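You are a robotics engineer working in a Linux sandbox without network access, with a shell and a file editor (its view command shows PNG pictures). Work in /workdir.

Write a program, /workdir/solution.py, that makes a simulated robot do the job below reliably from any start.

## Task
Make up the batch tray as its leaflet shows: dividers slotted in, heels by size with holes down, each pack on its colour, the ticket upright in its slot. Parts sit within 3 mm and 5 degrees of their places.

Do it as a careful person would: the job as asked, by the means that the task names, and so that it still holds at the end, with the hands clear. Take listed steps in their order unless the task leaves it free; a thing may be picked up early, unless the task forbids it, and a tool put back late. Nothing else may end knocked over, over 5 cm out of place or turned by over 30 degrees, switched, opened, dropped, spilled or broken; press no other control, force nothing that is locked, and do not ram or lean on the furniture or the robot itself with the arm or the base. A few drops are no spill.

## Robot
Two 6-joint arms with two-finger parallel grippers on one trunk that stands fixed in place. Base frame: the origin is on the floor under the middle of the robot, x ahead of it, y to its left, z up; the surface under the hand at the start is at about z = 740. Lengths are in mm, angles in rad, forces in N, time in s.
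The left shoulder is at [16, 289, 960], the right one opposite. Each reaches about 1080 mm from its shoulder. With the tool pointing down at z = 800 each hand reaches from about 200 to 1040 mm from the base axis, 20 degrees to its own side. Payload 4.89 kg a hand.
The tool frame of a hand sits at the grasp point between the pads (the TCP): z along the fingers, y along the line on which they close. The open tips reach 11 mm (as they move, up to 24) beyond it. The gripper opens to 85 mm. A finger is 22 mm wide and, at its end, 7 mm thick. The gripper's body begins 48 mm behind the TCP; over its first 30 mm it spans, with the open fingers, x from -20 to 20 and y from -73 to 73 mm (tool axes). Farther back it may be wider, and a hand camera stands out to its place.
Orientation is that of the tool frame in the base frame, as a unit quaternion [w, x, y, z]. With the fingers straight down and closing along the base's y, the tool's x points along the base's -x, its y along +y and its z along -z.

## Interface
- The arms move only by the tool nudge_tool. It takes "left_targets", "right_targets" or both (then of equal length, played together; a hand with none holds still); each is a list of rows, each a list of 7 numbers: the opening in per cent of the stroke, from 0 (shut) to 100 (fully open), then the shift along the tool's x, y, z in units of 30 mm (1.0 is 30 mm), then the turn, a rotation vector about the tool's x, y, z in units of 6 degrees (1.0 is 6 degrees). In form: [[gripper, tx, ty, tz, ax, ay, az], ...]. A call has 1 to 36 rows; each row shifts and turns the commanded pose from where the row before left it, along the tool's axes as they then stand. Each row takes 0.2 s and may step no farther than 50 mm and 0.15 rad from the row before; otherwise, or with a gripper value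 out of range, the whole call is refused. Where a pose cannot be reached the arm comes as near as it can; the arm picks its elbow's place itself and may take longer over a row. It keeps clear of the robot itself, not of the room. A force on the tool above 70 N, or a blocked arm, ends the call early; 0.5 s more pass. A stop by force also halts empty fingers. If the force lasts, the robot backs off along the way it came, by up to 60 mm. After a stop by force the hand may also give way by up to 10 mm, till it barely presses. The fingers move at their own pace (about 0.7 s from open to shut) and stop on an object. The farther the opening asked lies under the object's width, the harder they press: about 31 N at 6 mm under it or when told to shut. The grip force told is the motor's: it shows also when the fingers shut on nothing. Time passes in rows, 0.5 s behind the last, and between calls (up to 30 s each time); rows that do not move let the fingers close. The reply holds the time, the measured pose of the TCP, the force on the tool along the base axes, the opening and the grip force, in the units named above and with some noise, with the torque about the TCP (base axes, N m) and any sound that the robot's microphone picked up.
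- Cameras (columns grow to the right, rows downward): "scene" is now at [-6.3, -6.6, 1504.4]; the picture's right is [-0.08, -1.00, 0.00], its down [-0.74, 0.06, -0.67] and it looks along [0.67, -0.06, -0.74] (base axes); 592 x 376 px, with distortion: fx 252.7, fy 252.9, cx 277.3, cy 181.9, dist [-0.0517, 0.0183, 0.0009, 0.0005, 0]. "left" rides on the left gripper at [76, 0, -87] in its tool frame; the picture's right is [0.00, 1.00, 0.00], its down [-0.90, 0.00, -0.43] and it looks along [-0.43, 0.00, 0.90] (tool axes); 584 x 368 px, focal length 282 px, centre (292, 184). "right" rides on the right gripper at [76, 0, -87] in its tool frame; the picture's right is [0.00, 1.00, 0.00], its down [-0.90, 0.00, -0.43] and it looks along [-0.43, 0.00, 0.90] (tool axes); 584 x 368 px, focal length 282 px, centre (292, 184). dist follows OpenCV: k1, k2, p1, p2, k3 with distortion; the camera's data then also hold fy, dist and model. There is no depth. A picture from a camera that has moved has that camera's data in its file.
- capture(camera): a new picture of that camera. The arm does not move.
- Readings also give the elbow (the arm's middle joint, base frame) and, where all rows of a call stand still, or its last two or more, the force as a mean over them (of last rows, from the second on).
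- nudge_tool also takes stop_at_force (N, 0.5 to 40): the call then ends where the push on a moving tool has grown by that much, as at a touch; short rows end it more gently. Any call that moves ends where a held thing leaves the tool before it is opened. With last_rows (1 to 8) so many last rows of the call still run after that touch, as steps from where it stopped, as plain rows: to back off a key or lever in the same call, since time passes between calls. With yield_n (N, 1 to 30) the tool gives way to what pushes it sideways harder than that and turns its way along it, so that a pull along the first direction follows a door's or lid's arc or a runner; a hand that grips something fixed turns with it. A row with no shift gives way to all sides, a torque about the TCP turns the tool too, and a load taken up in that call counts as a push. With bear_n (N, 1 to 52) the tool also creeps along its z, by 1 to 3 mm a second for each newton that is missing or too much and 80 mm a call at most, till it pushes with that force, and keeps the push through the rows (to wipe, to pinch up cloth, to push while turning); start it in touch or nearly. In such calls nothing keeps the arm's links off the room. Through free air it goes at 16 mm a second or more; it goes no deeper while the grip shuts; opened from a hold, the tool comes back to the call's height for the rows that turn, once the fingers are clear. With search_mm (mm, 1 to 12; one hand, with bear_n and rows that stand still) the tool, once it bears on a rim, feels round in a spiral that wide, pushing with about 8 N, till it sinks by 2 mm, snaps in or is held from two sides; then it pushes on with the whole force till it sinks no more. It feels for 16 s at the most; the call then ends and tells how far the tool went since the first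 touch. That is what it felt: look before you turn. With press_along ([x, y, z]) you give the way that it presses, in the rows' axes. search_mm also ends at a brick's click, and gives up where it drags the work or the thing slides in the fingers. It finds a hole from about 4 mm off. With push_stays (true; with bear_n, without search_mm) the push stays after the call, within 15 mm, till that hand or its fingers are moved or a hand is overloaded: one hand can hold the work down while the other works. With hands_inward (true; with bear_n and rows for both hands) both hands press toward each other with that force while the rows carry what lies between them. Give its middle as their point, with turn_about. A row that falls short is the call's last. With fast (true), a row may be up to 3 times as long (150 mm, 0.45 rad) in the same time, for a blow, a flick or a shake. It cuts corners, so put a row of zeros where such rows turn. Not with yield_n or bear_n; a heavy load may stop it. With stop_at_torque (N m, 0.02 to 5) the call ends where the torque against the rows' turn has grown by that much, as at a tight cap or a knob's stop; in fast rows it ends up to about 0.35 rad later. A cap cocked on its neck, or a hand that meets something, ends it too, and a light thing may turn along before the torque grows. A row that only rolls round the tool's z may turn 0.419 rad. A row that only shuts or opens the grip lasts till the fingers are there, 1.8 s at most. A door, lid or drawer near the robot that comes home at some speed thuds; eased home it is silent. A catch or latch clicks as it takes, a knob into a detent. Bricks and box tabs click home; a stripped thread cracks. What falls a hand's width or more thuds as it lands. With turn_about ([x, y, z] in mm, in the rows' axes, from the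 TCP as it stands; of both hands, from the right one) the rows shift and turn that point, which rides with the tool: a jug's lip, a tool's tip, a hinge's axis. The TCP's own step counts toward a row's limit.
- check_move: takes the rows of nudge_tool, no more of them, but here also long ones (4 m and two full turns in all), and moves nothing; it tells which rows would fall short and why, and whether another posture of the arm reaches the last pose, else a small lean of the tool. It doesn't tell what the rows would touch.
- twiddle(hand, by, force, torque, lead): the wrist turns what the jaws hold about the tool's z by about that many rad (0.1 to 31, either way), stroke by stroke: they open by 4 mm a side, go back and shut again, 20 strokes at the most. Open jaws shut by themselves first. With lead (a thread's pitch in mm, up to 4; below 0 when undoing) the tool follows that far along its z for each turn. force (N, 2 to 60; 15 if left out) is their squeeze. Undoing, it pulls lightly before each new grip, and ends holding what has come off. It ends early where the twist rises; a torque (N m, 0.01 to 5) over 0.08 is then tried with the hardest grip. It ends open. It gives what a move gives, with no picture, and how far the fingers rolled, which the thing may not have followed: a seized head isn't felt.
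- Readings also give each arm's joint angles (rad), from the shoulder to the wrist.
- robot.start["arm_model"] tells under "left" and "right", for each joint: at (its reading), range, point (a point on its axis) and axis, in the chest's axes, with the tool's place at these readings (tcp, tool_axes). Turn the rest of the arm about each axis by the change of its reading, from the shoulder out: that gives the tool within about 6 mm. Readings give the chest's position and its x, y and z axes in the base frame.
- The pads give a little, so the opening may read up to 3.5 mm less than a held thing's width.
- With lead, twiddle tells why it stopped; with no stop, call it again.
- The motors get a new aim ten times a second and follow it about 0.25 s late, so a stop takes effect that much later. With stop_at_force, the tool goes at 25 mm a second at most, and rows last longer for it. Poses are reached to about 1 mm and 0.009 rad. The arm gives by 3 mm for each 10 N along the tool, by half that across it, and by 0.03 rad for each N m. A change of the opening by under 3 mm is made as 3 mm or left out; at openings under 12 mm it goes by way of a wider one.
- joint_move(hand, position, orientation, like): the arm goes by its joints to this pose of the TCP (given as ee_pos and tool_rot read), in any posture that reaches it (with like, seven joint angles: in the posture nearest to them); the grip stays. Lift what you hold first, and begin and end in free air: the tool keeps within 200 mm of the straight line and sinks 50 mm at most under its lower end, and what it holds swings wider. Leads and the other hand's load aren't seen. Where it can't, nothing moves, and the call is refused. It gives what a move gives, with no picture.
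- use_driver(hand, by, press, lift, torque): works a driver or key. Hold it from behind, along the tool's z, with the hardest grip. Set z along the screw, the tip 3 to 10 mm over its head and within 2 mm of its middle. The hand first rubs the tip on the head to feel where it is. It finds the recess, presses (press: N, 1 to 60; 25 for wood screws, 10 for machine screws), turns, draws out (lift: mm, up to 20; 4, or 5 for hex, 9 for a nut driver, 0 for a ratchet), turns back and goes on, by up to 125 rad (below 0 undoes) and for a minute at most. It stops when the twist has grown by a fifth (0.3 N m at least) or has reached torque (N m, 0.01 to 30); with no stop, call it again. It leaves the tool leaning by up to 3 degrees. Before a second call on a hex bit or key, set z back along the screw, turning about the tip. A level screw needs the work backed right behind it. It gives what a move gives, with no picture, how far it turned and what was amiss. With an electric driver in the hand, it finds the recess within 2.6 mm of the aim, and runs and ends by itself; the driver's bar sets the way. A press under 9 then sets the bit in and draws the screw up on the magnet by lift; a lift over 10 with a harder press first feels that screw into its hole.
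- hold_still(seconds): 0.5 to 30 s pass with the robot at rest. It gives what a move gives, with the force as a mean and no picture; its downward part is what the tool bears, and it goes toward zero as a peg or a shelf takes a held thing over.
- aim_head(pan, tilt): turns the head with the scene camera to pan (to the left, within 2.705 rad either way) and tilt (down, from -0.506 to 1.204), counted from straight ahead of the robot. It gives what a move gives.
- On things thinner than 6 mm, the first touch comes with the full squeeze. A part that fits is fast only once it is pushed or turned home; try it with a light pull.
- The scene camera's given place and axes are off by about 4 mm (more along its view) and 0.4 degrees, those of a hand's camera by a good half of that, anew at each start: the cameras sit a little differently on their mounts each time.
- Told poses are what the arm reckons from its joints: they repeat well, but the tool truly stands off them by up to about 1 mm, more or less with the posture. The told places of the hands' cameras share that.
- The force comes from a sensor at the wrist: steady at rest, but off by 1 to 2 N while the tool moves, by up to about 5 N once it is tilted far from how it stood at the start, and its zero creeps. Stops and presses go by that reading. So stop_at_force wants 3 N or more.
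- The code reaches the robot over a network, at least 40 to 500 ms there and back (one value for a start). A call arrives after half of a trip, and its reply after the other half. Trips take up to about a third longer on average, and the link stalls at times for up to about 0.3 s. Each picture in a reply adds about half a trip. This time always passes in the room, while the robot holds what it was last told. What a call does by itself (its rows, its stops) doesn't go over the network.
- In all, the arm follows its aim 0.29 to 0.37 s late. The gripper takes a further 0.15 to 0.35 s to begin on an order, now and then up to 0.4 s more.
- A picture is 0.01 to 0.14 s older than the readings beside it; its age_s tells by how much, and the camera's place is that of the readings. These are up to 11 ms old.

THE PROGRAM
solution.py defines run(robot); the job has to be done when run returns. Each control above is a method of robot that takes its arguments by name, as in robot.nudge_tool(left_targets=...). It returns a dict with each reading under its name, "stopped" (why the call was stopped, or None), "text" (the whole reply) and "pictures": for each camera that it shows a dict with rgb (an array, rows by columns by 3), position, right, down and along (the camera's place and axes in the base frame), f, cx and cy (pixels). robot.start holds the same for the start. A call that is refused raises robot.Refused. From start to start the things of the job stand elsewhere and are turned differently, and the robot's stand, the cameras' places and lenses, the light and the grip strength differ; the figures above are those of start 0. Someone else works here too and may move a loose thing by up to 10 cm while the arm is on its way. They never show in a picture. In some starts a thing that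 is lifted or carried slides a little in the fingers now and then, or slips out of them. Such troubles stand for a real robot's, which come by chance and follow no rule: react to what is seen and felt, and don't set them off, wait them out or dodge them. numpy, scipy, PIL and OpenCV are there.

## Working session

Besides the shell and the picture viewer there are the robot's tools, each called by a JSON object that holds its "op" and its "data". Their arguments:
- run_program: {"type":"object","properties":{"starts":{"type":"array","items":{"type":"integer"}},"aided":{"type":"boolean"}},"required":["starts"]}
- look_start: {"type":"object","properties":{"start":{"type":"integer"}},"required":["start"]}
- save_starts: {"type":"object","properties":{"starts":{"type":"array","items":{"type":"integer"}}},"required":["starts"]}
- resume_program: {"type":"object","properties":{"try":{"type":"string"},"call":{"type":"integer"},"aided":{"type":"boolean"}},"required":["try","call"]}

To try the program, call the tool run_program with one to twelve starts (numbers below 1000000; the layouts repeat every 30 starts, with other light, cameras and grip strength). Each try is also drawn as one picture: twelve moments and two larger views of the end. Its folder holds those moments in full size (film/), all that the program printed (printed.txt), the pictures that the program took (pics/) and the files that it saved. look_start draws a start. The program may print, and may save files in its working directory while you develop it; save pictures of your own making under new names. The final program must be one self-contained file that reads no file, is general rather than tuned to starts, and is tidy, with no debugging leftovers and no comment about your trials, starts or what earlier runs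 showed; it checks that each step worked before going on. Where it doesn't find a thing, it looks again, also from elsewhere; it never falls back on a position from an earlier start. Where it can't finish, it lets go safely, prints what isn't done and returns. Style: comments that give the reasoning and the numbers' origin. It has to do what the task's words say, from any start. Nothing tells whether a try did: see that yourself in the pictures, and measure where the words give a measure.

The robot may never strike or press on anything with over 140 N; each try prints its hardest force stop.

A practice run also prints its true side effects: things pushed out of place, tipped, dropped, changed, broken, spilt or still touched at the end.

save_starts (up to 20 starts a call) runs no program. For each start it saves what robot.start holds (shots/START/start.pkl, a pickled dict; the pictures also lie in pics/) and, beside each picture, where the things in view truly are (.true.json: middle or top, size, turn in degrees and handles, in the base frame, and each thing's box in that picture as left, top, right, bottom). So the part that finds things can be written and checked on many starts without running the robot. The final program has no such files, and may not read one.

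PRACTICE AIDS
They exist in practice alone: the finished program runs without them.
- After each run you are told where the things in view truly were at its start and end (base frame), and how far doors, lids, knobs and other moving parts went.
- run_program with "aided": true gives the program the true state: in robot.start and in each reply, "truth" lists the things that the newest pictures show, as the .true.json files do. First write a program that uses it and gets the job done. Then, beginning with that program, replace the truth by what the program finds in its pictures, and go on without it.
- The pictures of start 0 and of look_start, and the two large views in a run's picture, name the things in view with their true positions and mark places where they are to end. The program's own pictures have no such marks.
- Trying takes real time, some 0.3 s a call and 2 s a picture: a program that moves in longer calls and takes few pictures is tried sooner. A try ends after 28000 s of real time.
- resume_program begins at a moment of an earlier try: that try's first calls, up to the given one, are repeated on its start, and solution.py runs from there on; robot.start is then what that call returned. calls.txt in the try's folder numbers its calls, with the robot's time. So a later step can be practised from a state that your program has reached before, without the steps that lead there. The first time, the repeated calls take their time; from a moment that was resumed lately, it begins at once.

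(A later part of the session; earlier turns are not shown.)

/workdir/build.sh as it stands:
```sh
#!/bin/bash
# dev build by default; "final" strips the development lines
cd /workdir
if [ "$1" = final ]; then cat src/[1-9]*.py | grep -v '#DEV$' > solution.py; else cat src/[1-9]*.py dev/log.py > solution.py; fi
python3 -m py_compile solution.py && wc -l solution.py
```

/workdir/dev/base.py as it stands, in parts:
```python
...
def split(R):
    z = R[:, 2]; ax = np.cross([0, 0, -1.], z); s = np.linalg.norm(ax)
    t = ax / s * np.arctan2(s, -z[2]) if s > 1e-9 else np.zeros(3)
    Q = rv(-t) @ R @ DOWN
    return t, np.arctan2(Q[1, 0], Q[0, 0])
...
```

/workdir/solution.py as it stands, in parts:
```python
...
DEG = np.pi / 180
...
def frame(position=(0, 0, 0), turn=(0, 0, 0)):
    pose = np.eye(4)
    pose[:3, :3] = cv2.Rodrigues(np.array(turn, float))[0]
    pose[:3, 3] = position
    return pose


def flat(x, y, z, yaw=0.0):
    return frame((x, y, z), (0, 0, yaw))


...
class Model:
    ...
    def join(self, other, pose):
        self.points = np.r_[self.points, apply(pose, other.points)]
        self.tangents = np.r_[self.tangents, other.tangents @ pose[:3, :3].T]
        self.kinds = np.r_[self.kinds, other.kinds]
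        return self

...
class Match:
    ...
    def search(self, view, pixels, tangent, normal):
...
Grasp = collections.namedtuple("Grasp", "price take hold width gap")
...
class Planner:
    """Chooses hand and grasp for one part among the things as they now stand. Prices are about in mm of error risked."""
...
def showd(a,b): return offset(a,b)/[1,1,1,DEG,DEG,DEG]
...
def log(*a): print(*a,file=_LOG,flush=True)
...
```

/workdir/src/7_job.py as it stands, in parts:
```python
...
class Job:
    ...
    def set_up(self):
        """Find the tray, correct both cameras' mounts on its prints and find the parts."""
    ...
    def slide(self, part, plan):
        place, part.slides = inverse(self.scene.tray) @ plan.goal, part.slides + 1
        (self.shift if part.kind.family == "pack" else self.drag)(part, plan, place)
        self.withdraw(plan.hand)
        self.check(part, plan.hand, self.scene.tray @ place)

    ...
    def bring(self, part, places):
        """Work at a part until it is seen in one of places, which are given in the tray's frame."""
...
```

```bash
cd /workdir && cp dev/solution_061.py solution.py; for s in 3035 3030; do echo == $s; awk '/^white/{on=1} /^grey/{on=0} on' runs/063_start$s/log.txt | grep -v picture | cut -c1-200 | head -40; done
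```

```text
== 3035
white pack t=482.9 at [ 771.45 -183.    740.      0.      0.    168.8 ] off [ 156.3   126.04   -6.     -0.     -0.   -102.58]
  plan Plan right price 4.9 grasp 0.0 to [82.  0.  6. -0.]
  look 0.98 [ 0.16 -0.33  0.06] TRUE-est [ 0.5 -0.6  0.2] yaw 0.1 tilt 0
  grip 36.4 of 38.0 opening 56 [-0.1, 0.4, 0.6]
  carry lifts [0 0 0 0 0 0 0 0 0 0 0 0 0 0 0 0 0 0]
  held TRUE-est [-0.1  0.1  0.1] yaw -0.2 tilt 0
  tray 0.71 [ 0.19 -0.12 -0.03]
  fine [ 0.14  0.19 -0.07]
  down: fall 0.0 left 0.1
  look 0.99 [ 0.59  0.19 -0.63] TRUE-est [ 0.3 -0.8  0.2] yaw 0.4 tilt 0
  tray 0.68 [-0.49  0.1   0.13]
  fine [ 0.36  0.13 -0.07]
  DONE white pack [ 0.71 -0.12 -0.69]
== 3030
white pack t=461.0 at [ 850.69 -297.87  740.      0.      0.    -16.14] off [165.44 210.24  -6.     0.     0.    74.39]
  plan Plan right price 6.3 grasp 0.0 to [82.  0.  6.  0.]
  look 0.97 [-0.94  0.34 -0.18] TRUE-est [0.  0.3 0.2] yaw 0.3 tilt 0
  grip 36.3 of 38.0 opening 56 [-0.5, 0.6, 0.6]
  carry lifts [90 90 90 90  0  0  0  0  0  0  0  0  0]
  held TRUE-est [-0.1  0.3 -0.3] yaw 1.6 tilt 0
  tray 0.98 [-0.46 -0.36  0.03]
  fine [ 0.07  0.02 -0.06]
  down: fall 0.1 left 0.9
  look 0.97 [-2.52  1.03  0.27] TRUE-est [ 0.4 -0.6  0.3] yaw 0.3 tilt 0
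  tray 0.95 [0.25 1.14 0.24]
  fine [ 0.26  0.09 -0.05]
white pack t=488.8 at [ 642.64 -127.61  746.     -0.     -0.    -90.29] off [-3.03 -0.47  0.    0.    0.    0.08]
  look 0.97 [-0.15  0.07  0.07] TRUE-est [ 0.5 -0.7  0.3] yaw 0.2 tilt 0
  tray 0.95 [-0.28  0.02  0.03]
  fine [ 0.1   0.1  -0.04]
  grip 36.3 of 38.0 opening 45 [-0.4, 0.3, 0.9]
  slide: [-0.1, 1.1, 0.0]
  look 0.96 [ 1.02  1.19 -1.53] TRUE-est [ 0.5 -0.4  0.3] yaw -0.1 tilt 0
  tray 0.96 [-0.1  -0.23  0.06]
  fine [ 0.17  0.07 -0.04]
white pack t=507.4 at [ 644.38 -131.49  746.     -0.     -0.    -91.91] off [ 0.96  1.32  0.    0.    0.   -1.55]
  look 0.98 [0.48 0.06 0.1 ] TRUE-est [ 0.  -0.4  0.3] yaw -0.2 tilt 0
  tray 0.95 [0.29 0.05 0.03]
  fine [ 0.1   0.16 -0.06]
  #255 t=516.1 stopped: stopped in row 16 (right hand): the force on the tool changed by as much as was asked; the commanded pose now lies on the row's line, as far along as the tool got []
  failed 3.3990331353993573 41.6 [-0.6, 0.7, 1.5]
TROUBLE the fingers did not get hold of the white pack
  upright white pack 0.96 [ 644.16 -131.88  746.     -0.     -0.    -92.07]
  found TRUE-est [ 0.1 -0.2  0.2] yaw 0.1 tilt 0
  DONE white pack [ 0.95  0.94 -1.68]
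```

```bash
cd /workdir && grep -n "DONE\|'failed\|\"failed\|slide:" src/7_job.py | cut -c1-220; cat > dev/packfix.py <<'E'

# ---- experiment: displace the packs in their cells again and again, and correct them with either kind of grasp
_grasps=grasps
VAR=[0]
@functools.cache
def _shifted(kind,lifting):
    return [Grasp(g.price,g.hold,g.hold,g.width,g.gap+1.1) for g in _grasps(kind,lifting)]
def grasps(kind,lifting=True):
    return _shifted(kind,lifting) if VAR[0] and kind.family=='pack' else _grasps(kind,lifting)
def _work(self):
    self.set_up()
    steps=[s for s in self.steps() if s[0].kind.family in('divider','pack')]
    self.undone=list(steps)
    for s in steps: self.bring(*s)
    rng=np.random.default_rng(int(self.scene.tray[0,3]))
    for trial in range(4):
        for part,places in steps[4:]:
            d=flat(rng.choice([-1,1])*rng.uniform(1.5,3),rng.uniform(0.5,2.5),0,rng.uniform(-2,2)*DEG)
            for v in (0,1):
                VAR[0]=1; part.slides=0; part.shunned=[]
                log('SETUP')
                plan=Planner(self.scene,part).slide(self.scene.tray@places[0])
                try: self.slide(part,plan._replace(goal=plan.goal@d))
                except Trouble: pass
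                VAR[0]=v; part.slides=0; part.shunned=[]
                log('TRIAL',v,part.kind)
                self.bring(part,places)
                T=self.arms.robot.truth
                tr=[t for t in T if 'tray' in t['name']]; p=[t for t in T if part.kind.name in t['name']]
                if tr and p:
                    F=flat(*tr[0]['centre'][:2],0,tr[0]['yaw']*DEG)@frame((0,-7,0))
                    log('RESULT',v,part.kind,showd(F@places[0],flat(*p[0]['centre'][:2],6,p[0]['yaw']*DEG))[[0,1,5]])
Job.work=_work
def print(*a): log(*a)
E
./build.sh; cat dev/packfix.py >> solution.py
cat > dev/packsum.py <<'E'
import sys,glob,re
for f in sorted(glob.glob(f'/workdir/runs/{sys.argv[1]}_start*/log.txt')):
    txt=open(f).read(); out={0:[],1:[]}
    for t in txt.split('TRIAL ')[1:]:
        t=t.split('SETUP')[0]; s=''
        for l in t.split('\n'):
            if l.startswith('  grip'): s+='g'+re.search(r'opening (\d+)',l)[1]
            if l.startswith('  failed'): s+='F'
            if l.startswith('  plan'): s+='P'
            if l.startswith('TROUBLE') and 'hold of' not in l: s+='!'
        out[int(t[0])].append(t[2]+':'+s)
    for v in out: print(f[14:27],v,' '.join(out[v]))
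    if 'Stopped' in txt: print([l for l in txt.split('\n') if 'Stopped' in l])
E
```

```text
454:        log('  slide:', showd(end, arms.pose(hand)), arms.reading[hand + '_ft_force'])  #DEV
465:        log('  slide:', arms.reading[hand + '_ft_force'])  #DEV
608:                log('  DONE', part.kind, showd(self.scene.tray @ places[0], part.pose)[[0, 1, 5]])  #DEV
2398 solution.py
```

{"op": "run_program", "data": {"starts": [3030,3035,3039], "aided": true}}

```text
start 3030: the program crashed; ended at 8 s after 4 calls; force stops 0; side effects: none; picture: runs/064_start3030/film.png
truly, at the start (base frame, mm): wooden batch tray middle [651.0, -49.0, 754.0], turned -91.0 degrees; small bare heel middle [510.0, -474.0, 748.0], turned -98.0 degrees; small bare heel middle [734.0, 363.0, 748.0], turned 123.0 degrees; banded pack of grey covers middle [558.0, -315.0, 751.0], turned -101.0 degrees; medium bare heel middle [517.0, 378.0, 749.0], turned 51.0 degrees; medium bare heel middle [597.0, -457.0, 749.0], turned 116.0 degrees; banded pack of white covers middle [850.0, -297.0, 751.0], turned -16.0 degrees; large bare heel middle [702.0, -458.0, 751.0], turned 8.0 degrees; large bare heel middle [601.0, 346.0, 751.0], turned 88.0 degrees; banded pack of red covers middle [707.0, -313.0, 751.0], turned -106.0 degrees; long divider middle [690.0, 260.0, 757.0], turned -12.0 degrees; short divider middle [678.0, 201.0, 757.0], turned -12.0 degrees; long divider middle [684.0, 230.0, 757.0], turned -12.0 degrees; short divider middle [671.0, 172.0, 757.0], turned -12.0 degrees; yellow batch ticket middle [825.0, 22.0, 775.0], turned -95.0 degrees; divider rack middle [681.0, 216.0, 747.0], turned -102.0 degrees
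truly, at the end (base frame, mm): wooden batch tray middle [651.0, -49.0, 754.0], turned -91.0 degrees; small bare heel middle [510.0, -474.0, 748.0], turned -98.0 degrees; small bare heel middle [734.0, 363.0, 748.0], turned 123.0 degrees; banded pack of grey covers middle [558.0, -315.0, 751.0], turned -101.0 degrees; medium bare heel middle [517.0, 378.0, 749.0], turned 51.0 degrees; medium bare heel middle [597.0, -457.0, 749.0], turned 116.0 degrees; banded pack of white covers middle [850.0, -297.0, 751.0], turned -16.0 degrees; large bare heel middle [702.0, -458.0, 751.0], turned 8.0 degrees; large bare heel middle [601.0, 346.0, 751.0], turned 88.0 degrees; banded pack of red covers middle [707.0, -313.0, 751.0], turned -106.0 degrees; long divider middle [690.0, 260.0, 757.0], turned -12.0 degrees; short divider middle [678.0, 201.0, 757.0], turned -12.0 degrees; long divider middle [684.0, 230.0, 757.0], turned -12.0 degrees; short divider middle [671.0, 172.0, 757.0], turned -12.0 degrees; yellow batch ticket middle [825.0, 22.0, 775.0], turned -95.0 degrees; divider rack middle [681.0, 216.0, 747.0], turned -102.0 degrees
Traceback (most recent call last):
  File "solution.py", line 2354, in run
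    job.work()
    ~~~~~~~~^^
  File "solution.py", line 2409, in _work
    self.set_up()
    ~~~~~~~~~~~^^
  File "solution.py", line 1783, in set_up
    views, close = self.overview(shift), []
                   ~~~~~~~~~~~~~^^^^^^^
  File "solution.py", line 1749, in overview
    views += [self.arms.view(hand) for hand in HANDS]
              ~~~~~~~~~~~~~~^^^^^^
  File "solution.py", line 919, in view
    view = View(hand, self.robot.capture(camera=hand)["pictures"][hand], self.mount[hand], self.spill[hand])
                      ~~~~~~~~~~~~~~~~~~^^^^^^^^^^^^^
  File "solution.py", line 2376, in call
    h=k['camera']; log(f'  #{s.n} picture {h}')
                   ~~~^^^^^^^^^^^^^^^^^^^^^^^^^
  File "solution.py", line 2369, in log
    def log(*a): print(*a,file=_LOG,flush=True)
                 ~~~~~^^^^^^^^^^^^^^^^^^^^^^^^^
TypeError: print() got an unexpected keyword argument 'file'

During handling of the above exception, another exception occurred:

Traceback (most recent call last):
  File "solution.py", line 2394, in run
    def run(robot): _run(_Spy(robot))
                    ~~~~^^^^^^^^^^^^^
  File "solution.py", line 2358, in run
    print(f"Stopped, as {trouble}. Not done: {undone or 'the last inspection'}.")
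    ~~~~~^^^^^^^^^^^^^^^^^^^^^^^^^^^^^^^^^^^^^^^^^^^^^^^^^^^^^^^^^^^^^^^^^^^^^^^^
  File "solution.py", line 2432, in print
    def print(*a): log(*a)
                   ~~~^^^^
  File "solution.py", line 2369, in log
    def log(*a): print(*a,file=_LOG,flush=True)
                 ~~~~~^^^^^^^^^^^^^^^^^^^^^^^^^
TypeError: print() got an unexpected keyword argument 'file'

start 3035: the program crashed; ended at 2 s after 2 calls; force stops 0; side effects: none; picture: runs/064_start3035/film.png
truly, at the start (base frame, mm): wooden batch tray middle [648.0, 52.0, 754.0], turned -89.0 degrees; small bare heel middle [544.0, -431.0, 748.0], turned 3.0 degrees; small bare heel middle [835.0, 435.0, 748.0], turned 142.0 degrees; banded pack of grey covers middle [642.0, -288.0, 751.0], turned -84.0 degrees; medium bare heel middle [519.0, 447.0, 749.0], turned 50.0 degrees; medium bare heel middle [640.0, -406.0, 749.0], turned 42.0 degrees; banded pack of white covers middle [771.0, -182.0, 751.0], turned 169.0 degrees; large bare heel middle [757.0, -351.0, 751.0], turned -59.0 degrees; large bare heel middle [659.0, 437.0, 751.0], turned -134.0 degrees; banded pack of red covers middle [877.0, -355.0, 751.0], turned -82.0 degrees; long divider middle [678.0, 350.0, 757.0], turned 5.0 degrees; short divider middle [684.0, 290.0, 757.0], turned 5.0 degrees; long divider middle [681.0, 320.0, 757.0], turned 5.0 degrees; short divider middle [687.0, 260.0, 757.0], turned 5.0 degrees; yellow batch ticket middle [846.0, 163.0, 775.0], turned -94.0 degrees; divider rack middle [682.0, 305.0, 747.0], turned -85.0 degrees
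truly, at the end (base frame, mm): wooden batch tray middle [648.0, 52.0, 754.0], turned -89.0 degrees; small bare heel middle [544.0, -431.0, 748.0], turned 3.0 degrees; small bare heel middle [835.0, 435.0, 748.0], turned 142.0 degrees; banded pack of grey covers middle [642.0, -288.0, 751.0], turned -84.0 degrees; medium bare heel middle [519.0, 447.0, 749.0], turned 50.0 degrees; medium bare heel middle [640.0, -406.0, 749.0], turned 42.0 degrees; banded pack of white covers middle [771.0, -182.0, 751.0], turned 169.0 degrees; large bare heel middle [757.0, -351.0, 751.0], turned -59.0 degrees; large bare heel middle [659.0, 437.0, 751.0], turned -134.0 degrees; banded pack of red covers middle [877.0, -355.0, 751.0], turned -82.0 degrees; long divider middle [678.0, 350.0, 757.0], turned 5.0 degrees; short divider middle [684.0, 290.0, 757.0], turned 5.0 degrees; long divider middle [681.0, 320.0, 757.0], turned 5.0 degrees; short divider middle [687.0, 260.0, 757.0], turned 5.0 degrees; yellow batch ticket middle [846.0, 163.0, 775.0], turned -94.0 degrees; ticket stand middle [846.0, 163.0, 751.0], turned -94.0 degrees
Traceback (most recent call last):
  File "solution.py", line 2354, in run
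    job.work()
    ~~~~~~~~^^
  File "solution.py", line 2409, in _work
    self.set_up()
    ~~~~~~~~~~~^^
  File "solution.py", line 1783, in set_up
    views, close = self.overview(shift), []
                   ~~~~~~~~~~~~~^^^^^^^
  File "solution.py", line 1749, in overview
    views += [self.arms.view(hand) for hand in HANDS]
              ~~~~~~~~~~~~~~^^^^^^
  File "solution.py", line 919, in view
    view = View(hand, self.robot.capture(camera=hand)["pictures"][hand], self.mount[hand], self.spill[hand])
                      ~~~~~~~~~~~~~~~~~~^^^^^^^^^^^^^
  File "solution.py", line 2376, in call
    h=k['camera']; log(f'  #{s.n} picture {h}')
                   ~~~^^^^^^^^^^^^^^^^^^^^^^^^^
  File "solution.py", line 2369, in log
    def log(*a): print(*a,file=_LOG,flush=True)
                 ~~~~~^^^^^^^^^^^^^^^^^^^^^^^^^
TypeError: print() got an unexpected keyword argument 'file'

During handling of the above exception, another exception occurred:

Traceback (most recent call last):
  File "solution.py", line 2394, in run
    def run(robot): _run(_Spy(robot))
                    ~~~~^^^^^^^^^^^^^
  File "solution.py", line 2358, in run
    print(f"Stopped, as {trouble}. Not done: {undone or 'the last inspection'}.")
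    ~~~~~^^^^^^^^^^^^^^^^^^^^^^^^^^^^^^^^^^^^^^^^^^^^^^^^^^^^^^^^^^^^^^^^^^^^^^^^
  File "solution.py", line 2432, in print
    def print(*a): log(*a)
                   ~~~^^^^
  File "solution.py", line 2369, in log
    def log(*a): print(*a,file=_LOG,flush=True)
                 ~~~~~^^^^^^^^^^^^^^^^^^^^^^^^^
TypeError: print() got an unexpected keyword argument 'file'

start 3039: the program crashed; ended at 11 s after 4 calls; force stops 0; side effects: none; picture: runs/064_start3039/film.png
truly, at the start (base frame, mm): wooden batch tray middle [757.0, 40.0, 754.0], turned -90.0 degrees; small bare heel middle [664.0, -380.0, 748.0], turned -4.0 degrees; small bare heel middle [905.0, 465.0, 748.0], turned -172.0 degrees; banded pack of grey covers middle [582.0, 93.0, 751.0], turned -88.0 degrees; medium bare heel middle [663.0, 529.0, 749.0], turned 180.0 degrees; medium bare heel middle [856.0, -337.0, 749.0], turned 87.0 degrees; banded pack of white covers middle [988.0, -287.0, 751.0], turned -166.0 degrees; large bare heel middle [783.0, -339.0, 751.0], turned 101.0 degrees; large bare heel middle [670.0, 353.0, 751.0], turned -6.0 degrees; banded pack of red covers middle [786.0, -214.0, 751.0], turned 7.0 degrees; long divider middle [880.0, 353.0, 757.0], turned -6.0 degrees; short divider middle [874.0, 293.0, 757.0], turned -6.0 degrees; long divider middle [877.0, 323.0, 757.0], turned -6.0 degrees; short divider middle [871.0, 264.0, 757.0], turned -6.0 degrees; yellow batch ticket middle [954.0, 37.0, 775.0], turned -92.0 degrees; divider rack middle [876.0, 308.0, 747.0], turned -96.0 degrees
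truly, at the end (base frame, mm): wooden batch tray middle [757.0, 40.0, 754.0], turned -90.0 degrees; small bare heel middle [664.0, -380.0, 748.0], turned -4.0 degrees; small bare heel middle [905.0, 465.0, 748.0], turned -172.0 degrees; banded pack of grey covers middle [582.0, 93.0, 751.0], turned -88.0 degrees; medium bare heel middle [663.0, 529.0, 749.0], turned 180.0 degrees; medium bare heel middle [856.0, -337.0, 749.0], turned 87.0 degrees; banded pack of white covers middle [988.0, -287.0, 751.0], turned -166.0 degrees; large bare heel middle [783.0, -339.0, 751.0], turned 101.0 degrees; large bare heel middle [670.0, 353.0, 751.0], turned -6.0 degrees; banded pack of red covers middle [786.0, -214.0, 751.0], turned 7.0 degrees; long divider middle [880.0, 353.0, 757.0], turned -6.0 degrees; short divider middle [874.0, 293.0, 757.0], turned -6.0 degrees; long divider middle [877.0, 323.0, 757.0], turned -6.0 degrees; short divider middle [871.0, 264.0, 757.0], turned -6.0 degrees; yellow batch ticket middle [954.0, 37.0, 775.0], turned -92.0 degrees; divider rack middle [876.0, 308.0, 747.0], turned -96.0 degrees
Traceback (most recent call last):
  File "solution.py", line 2354, in run
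    job.work()
    ~~~~~~~~^^
  File "solution.py", line 2409, in _work
    self.set_up()
    ~~~~~~~~~~~^^
  File "solution.py", line 1783, in set_up
    views, close = self.overview(shift), []
                   ~~~~~~~~~~~~~^^^^^^^
  File "solution.py", line 1749, in overview
    views += [self.arms.view(hand) for hand in HANDS]
              ~~~~~~~~~~~~~~^^^^^^
  File "solution.py", line 919, in view
    view = View(hand, self.robot.capture(camera=hand)["pictures"][hand], self.mount[hand], self.spill[hand])
                      ~~~~~~~~~~~~~~~~~~^^^^^^^^^^^^^
  File "solution.py", line 2376, in call
    h=k['camera']; log(f'  #{s.n} picture {h}')
                   ~~~^^^^^^^^^^^^^^^^^^^^^^^^^
  File "solution.py", line 2369, in log
    def log(*a): print(*a,file=_LOG,flush=True)
                 ~~~~~^^^^^^^^^^^^^^^^^^^^^^^^^
TypeError: print() got an unexpected keyword argument 'file'

During handling of the above exception, another exception occurred:

Traceback (most recent call last):
  File "solution.py", line 2394, in run
    def run(robot): _run(_Spy(robot))
                    ~~~~^^^^^^^^^^^^^
  File "solution.py", line 2358, in run
    print(f"Stopped, as {trouble}. Not done: {undone or 'the last inspection'}.")
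    ~~~~~^^^^^^^^^^^^^^^^^^^^^^^^^^^^^^^^^^^^^^^^^^^^^^^^^^^^^^^^^^^^^^^^^^^^^^^^
  File "solution.py", line 2432, in print
    def print(*a): log(*a)
                   ~~~^^^^
  File "solution.py", line 2369, in log
    def log(*a): print(*a,file=_LOG,flush=True)
                 ~~~~~^^^^^^^^^^^^^^^^^^^^^^^^^
TypeError: print() got an unexpected keyword argument 'file'
```

```bash
cd /workdir && cp dev/solution_061.py solution.py; python3 dev/packsum.py 064
```

```text
064_start3030 0 
064_start3030 1 
064_start3035 0 
064_start3035 1 
064_start3039 0 
064_start3039 1 
```

```bash
cd /workdir && sed -i '/^def print/d' dev/packfix.py && ./build.sh && cat dev/packfix.py >> solution.py
```

```text
2398 solution.py
```

{"op": "run_program", "data": {"starts": [3030,3035,3039], "aided": true}}

```text
start 3030: the program ran to its end; ended at 1686 s after 932 calls; force stops 0; side effects: none; picture: runs/065_start3030/film.png
truly, at the start (base frame, mm): wooden batch tray middle [651.0, -49.0, 754.0], turned -91.0 degrees; small bare heel middle [510.0, -474.0, 748.0], turned -98.0 degrees; small bare heel middle [734.0, 363.0, 748.0], turned 123.0 degrees; banded pack of grey covers middle [558.0, -315.0, 751.0], turned -101.0 degrees; medium bare heel middle [517.0, 378.0, 749.0], turned 51.0 degrees; medium bare heel middle [597.0, -457.0, 749.0], turned 116.0 degrees; banded pack of white covers middle [850.0, -297.0, 751.0], turned -16.0 degrees; large bare heel middle [702.0, -458.0, 751.0], turned 8.0 degrees; large bare heel middle [601.0, 346.0, 751.0], turned 88.0 degrees; banded pack of red covers middle [707.0, -313.0, 751.0], turned -106.0 degrees; long divider middle [690.0, 260.0, 757.0], turned -12.0 degrees; short divider middle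 [678.0, 201.0, 757.0], turned -12.0 degrees; long divider middle [684.0, 230.0, 757.0], turned -12.0 degrees; short divider middle [671.0, 172.0, 757.0], turned -12.0 degrees; yellow batch ticket middle [825.0, 22.0, 775.0], turned -95.0 degrees; divider rack middle [681.0, 216.0, 747.0], turned -102.0 degrees
truly, at the end (base frame, mm): wooden batch tray middle [655.0, -47.0, 754.0], turned -90.0 degrees; small bare heel middle [510.0, -474.0, 748.0], turned -98.0 degrees; small bare heel middle [734.0, 363.0, 748.0], turned 123.0 degrees; banded pack of grey covers middle [571.0, -128.0, 757.0], turned -89.0 degrees; medium bare heel middle [517.0, 378.0, 749.0], turned 51.0 degrees; medium bare heel middle [597.0, -457.0, 749.0], turned 116.0 degrees; banded pack of white covers middle [649.0, -129.0, 757.0], turned -90.0 degrees; large bare heel middle [702.0, -458.0, 751.0], turned 8.0 degrees; large bare heel middle [601.0, 346.0, 751.0], turned 88.0 degrees; banded pack of red covers middle [727.0, -129.0, 757.0], turned -91.0 degrees; long divider middle [687.0, -47.0, 757.0], turned -90.0 degrees; short divider middle [648.0, 31.0, 757.0], turned 0.0 degrees; long divider middle [609.0, -47.0, 757.0], turned -90.0 degrees; short divider middle [648.0, -51.0, 757.0], turned -180.0 degrees; yellow batch ticket middle [825.0, 22.0, 775.0], turned -95.0 degrees; address label middle [703.0, 485.0, 815.0], turned -90.0 degrees
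The short divider did not go in.
Trying again, as the white pack is not where it should be.
Trying again, as the white pack is not where it should be.
Trying again, as the white pack is not where it should be.
Trying again, as the red pack is not where it should be.
Trying again, as the white pack is not where it should be.
Trying again, as the white pack is not where it should be.
Trying again, as the white pack is not where it should be.
The tray is made up, and every part was seen in its place.

start 3035: the program ran to its end; ended at 1557 s after 844 calls; force stops 0; side effects: none; picture: runs/065_start3035/film.png
truly, at the start (base frame, mm): wooden batch tray middle [648.0, 52.0, 754.0], turned -89.0 degrees; small bare heel middle [544.0, -431.0, 748.0], turned 3.0 degrees; small bare heel middle [835.0, 435.0, 748.0], turned 142.0 degrees; banded pack of grey covers middle [642.0, -288.0, 751.0], turned -84.0 degrees; medium bare heel middle [519.0, 447.0, 749.0], turned 50.0 degrees; medium bare heel middle [640.0, -406.0, 749.0], turned 42.0 degrees; banded pack of white covers middle [771.0, -182.0, 751.0], turned 169.0 degrees; large bare heel middle [757.0, -351.0, 751.0], turned -59.0 degrees; large bare heel middle [659.0, 437.0, 751.0], turned -134.0 degrees; banded pack of red covers middle [877.0, -355.0, 751.0], turned -82.0 degrees; long divider middle [678.0, 350.0, 757.0], turned 5.0 degrees; short divider middle [684.0, 290.0, 757.0], turned 5.0 degrees; long divider middle [681.0, 320.0, 757.0], turned 5.0 degrees; short divider middle [687.0, 260.0, 757.0], turned 5.0 degrees; yellow batch ticket middle [846.0, 163.0, 775.0], turned -94.0 degrees; divider rack middle [682.0, 305.0, 747.0], turned -85.0 degrees
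truly, at the end (base frame, mm): wooden batch tray middle [650.0, 53.0, 754.0], turned -88.0 degrees; small bare heel middle [544.0, -431.0, 748.0], turned 3.0 degrees; small bare heel middle [835.0, 435.0, 748.0], turned 142.0 degrees; banded pack of grey covers middle [568.0, -31.0, 757.0], turned -90.0 degrees; medium bare heel middle [519.0, 447.0, 749.0], turned 50.0 degrees; medium bare heel middle [640.0, -406.0, 749.0], turned 42.0 degrees; banded pack of white covers middle [645.0, -29.0, 757.0], turned -89.0 degrees; large bare heel middle [757.0, -351.0, 751.0], turned -59.0 degrees; large bare heel middle [659.0, 437.0, 751.0], turned -134.0 degrees; banded pack of red covers middle [723.0, -25.0, 757.0], turned -89.0 degrees; long divider middle [682.0, 55.0, 757.0], turned -88.0 degrees; short divider middle [641.0, 131.0, 757.0], turned 1.0 degrees; long divider middle [604.0, 52.0, 757.0], turned -88.0 degrees; short divider middle [643.0, 49.0, 757.0], turned 2.0 degrees; yellow batch ticket middle [846.0, 163.0, 775.0], turned -94.0 degrees; star nut middle [513.0, -650.0, 749.0], turned -90.0 degrees
Trying again, as the white pack is not where it should be.
Trying again, as the white pack is not where it should be.
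Trying again, as the white pack is not where it should be.
Trying again, as the fingers did not get hold of the white pack.
Trying again, as the white pack is not where it should be.
The tray is made up, and every part was seen in its place.

start 3039: the program ran to its end; ended at 1980 s after 923 calls; force stops 0; side effects: none; picture: runs/065_start3039/film.png
truly, at the start (base frame, mm): wooden batch tray middle [757.0, 40.0, 754.0], turned -90.0 degrees; small bare heel middle [664.0, -380.0, 748.0], turned -4.0 degrees; small bare heel middle [905.0, 465.0, 748.0], turned -172.0 degrees; banded pack of grey covers middle [582.0, 93.0, 751.0], turned -88.0 degrees; medium bare heel middle [663.0, 529.0, 749.0], turned 180.0 degrees; medium bare heel middle [856.0, -337.0, 749.0], turned 87.0 degrees; banded pack of white covers middle [988.0, -287.0, 751.0], turned -166.0 degrees; large bare heel middle [783.0, -339.0, 751.0], turned 101.0 degrees; large bare heel middle [670.0, 353.0, 751.0], turned -6.0 degrees; banded pack of red covers middle [786.0, -214.0, 751.0], turned 7.0 degrees; long divider middle [880.0, 353.0, 757.0], turned -6.0 degrees; short divider middle [874.0, 293.0, 757.0], turned -6.0 degrees; long divider middle [877.0, 323.0, 757.0], turned -6.0 degrees; short divider middle [871.0, 264.0, 757.0], turned -6.0 degrees; yellow batch ticket middle [954.0, 37.0, 775.0], turned -92.0 degrees; divider rack middle [876.0, 308.0, 747.0], turned -96.0 degrees
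truly, at the end (base frame, mm): wooden batch tray middle [760.0, 42.0, 754.0], turned -89.0 degrees; small bare heel middle [664.0, -380.0, 748.0], turned -4.0 degrees; small bare heel middle [905.0, 465.0, 748.0], turned -172.0 degrees; banded pack of grey covers middle [676.0, -42.0, 757.0], turned -89.0 degrees; medium bare heel middle [663.0, 529.0, 749.0], turned 180.0 degrees; medium bare heel middle [856.0, -337.0, 749.0], turned 87.0 degrees; banded pack of white covers middle [755.0, -39.0, 757.0], turned -89.0 degrees; large bare heel middle [783.0, -339.0, 751.0], turned 101.0 degrees; large bare heel middle [670.0, 353.0, 751.0], turned -6.0 degrees; banded pack of red covers middle [833.0, -39.0, 757.0], turned -89.0 degrees; long divider middle [792.0, 43.0, 757.0], turned -89.0 degrees; short divider middle [751.0, 120.0, 757.0], turned 1.0 degrees; long divider middle [713.0, 41.0, 757.0], turned -89.0 degrees; short divider middle [753.0, 38.0, 757.0], turned 1.0 degrees; yellow batch ticket middle [954.0, 37.0, 775.0], turned -92.0 degrees; star nut middle [613.0, -650.0, 749.0], turned -90.0 degrees
Trying again, as the white pack is not where it should be.
Trying again, as the red pack is not where it should be.
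Trying again, as the red pack is not where it should be.
Trying again, as the white pack is not where it should be.
The tray is made up, and every part was seen in its place.
```

```bash
cd /workdir && cp dev/solution_061.py solution.py; python3 dev/packsum.py 065
```

```text
065_start3030 0 r:g45 w:g46g45g46Pg44 g:g41 r:g45 w:g46!g48 g:g41 r:g41 w:g50!g48 g:g49g48 r:g41g47 w:g46!g45 g:g41
065_start3030 1 r:g43 w:g48!g46 g:g43 r:g43 w:g48!g46 g:g46 r:g43!g43g50Pg43 w:g48!g50 g:g43 r:g46 w:g43g43g43 g:
065_start3035 0 r:g41g45g44 w:g46!g48 g:g49g44 r:g41g45 w:g42!g52 g: r:g41 w:Fg46g44 g:g41 r:g41g47 w:g42g44 g:
065_start3035 1 r:g43g46g46Pg50 w:g48!g43 g:g43 r: w:g43 g: r:g43 w:g44!g47 g:g43g47 r:g47 w:g48g50 g:
065_start3039 0 r:g48g48 w:g41 g:g46 r:g41!g50g48Pg47g52g48 w:g46g48 g:g44 r:g42g52 w:g41 g:g41 r:g45g48 w:g46!g48 g:g41g41
065_start3039 1 r: w:g48!g46g43 g: r:g43!g52g54 w:g43 g:g47 r:g46g46 w:g43 g:g43 r:g47g50g46Pg50 w:g43 g:g43
```

```bash
cd /workdir && ls src dev | head -120 && wc -l src/*.py solution.py && diff solution.py dev/solution_061.py && echo same
```

```text
dev:
base.py
bias.py
crop.py
d.sh
drop.py
e1.py
e2.py
e3.py
e4.py
e5.py
e6.py
expo.py
expo2.py
expo3.py
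hand.py
hand0.py
lib.py
log.py
packfix.py
packsum.py
pic.py
r047.txt
r048.txt
resume.py
s.sh
score.py
slides.py
solution_047.py
solution_059.py
solution_061.py
src_ctx10a
src_ctx11a
src_ctx12a
src_ctx13a
src_ctx6
src_ctx8a
src_ctx9a
sub.py
sum.py
t41.py
t45.py
t50.py
t51.py
t52.py
t53.py
t54.py
t55.py
t56.py
t57.py
t58.py
t59.py
t60.py
t61.py
t62.py
t70.py
x0.py

src:
1_head.py
2_shapes.py
3_vision.py
4_arms.py
5_scene.py
6_plan.py
7_job.py
    81 src/1_head.py
   313 src/2_shapes.py
   347 src/3_vision.py
   183 src/4_arms.py
   274 src/5_scene.py
   486 src/6_plan.py
   677 src/7_job.py
  2324 solution.py
  4685 total
same
```

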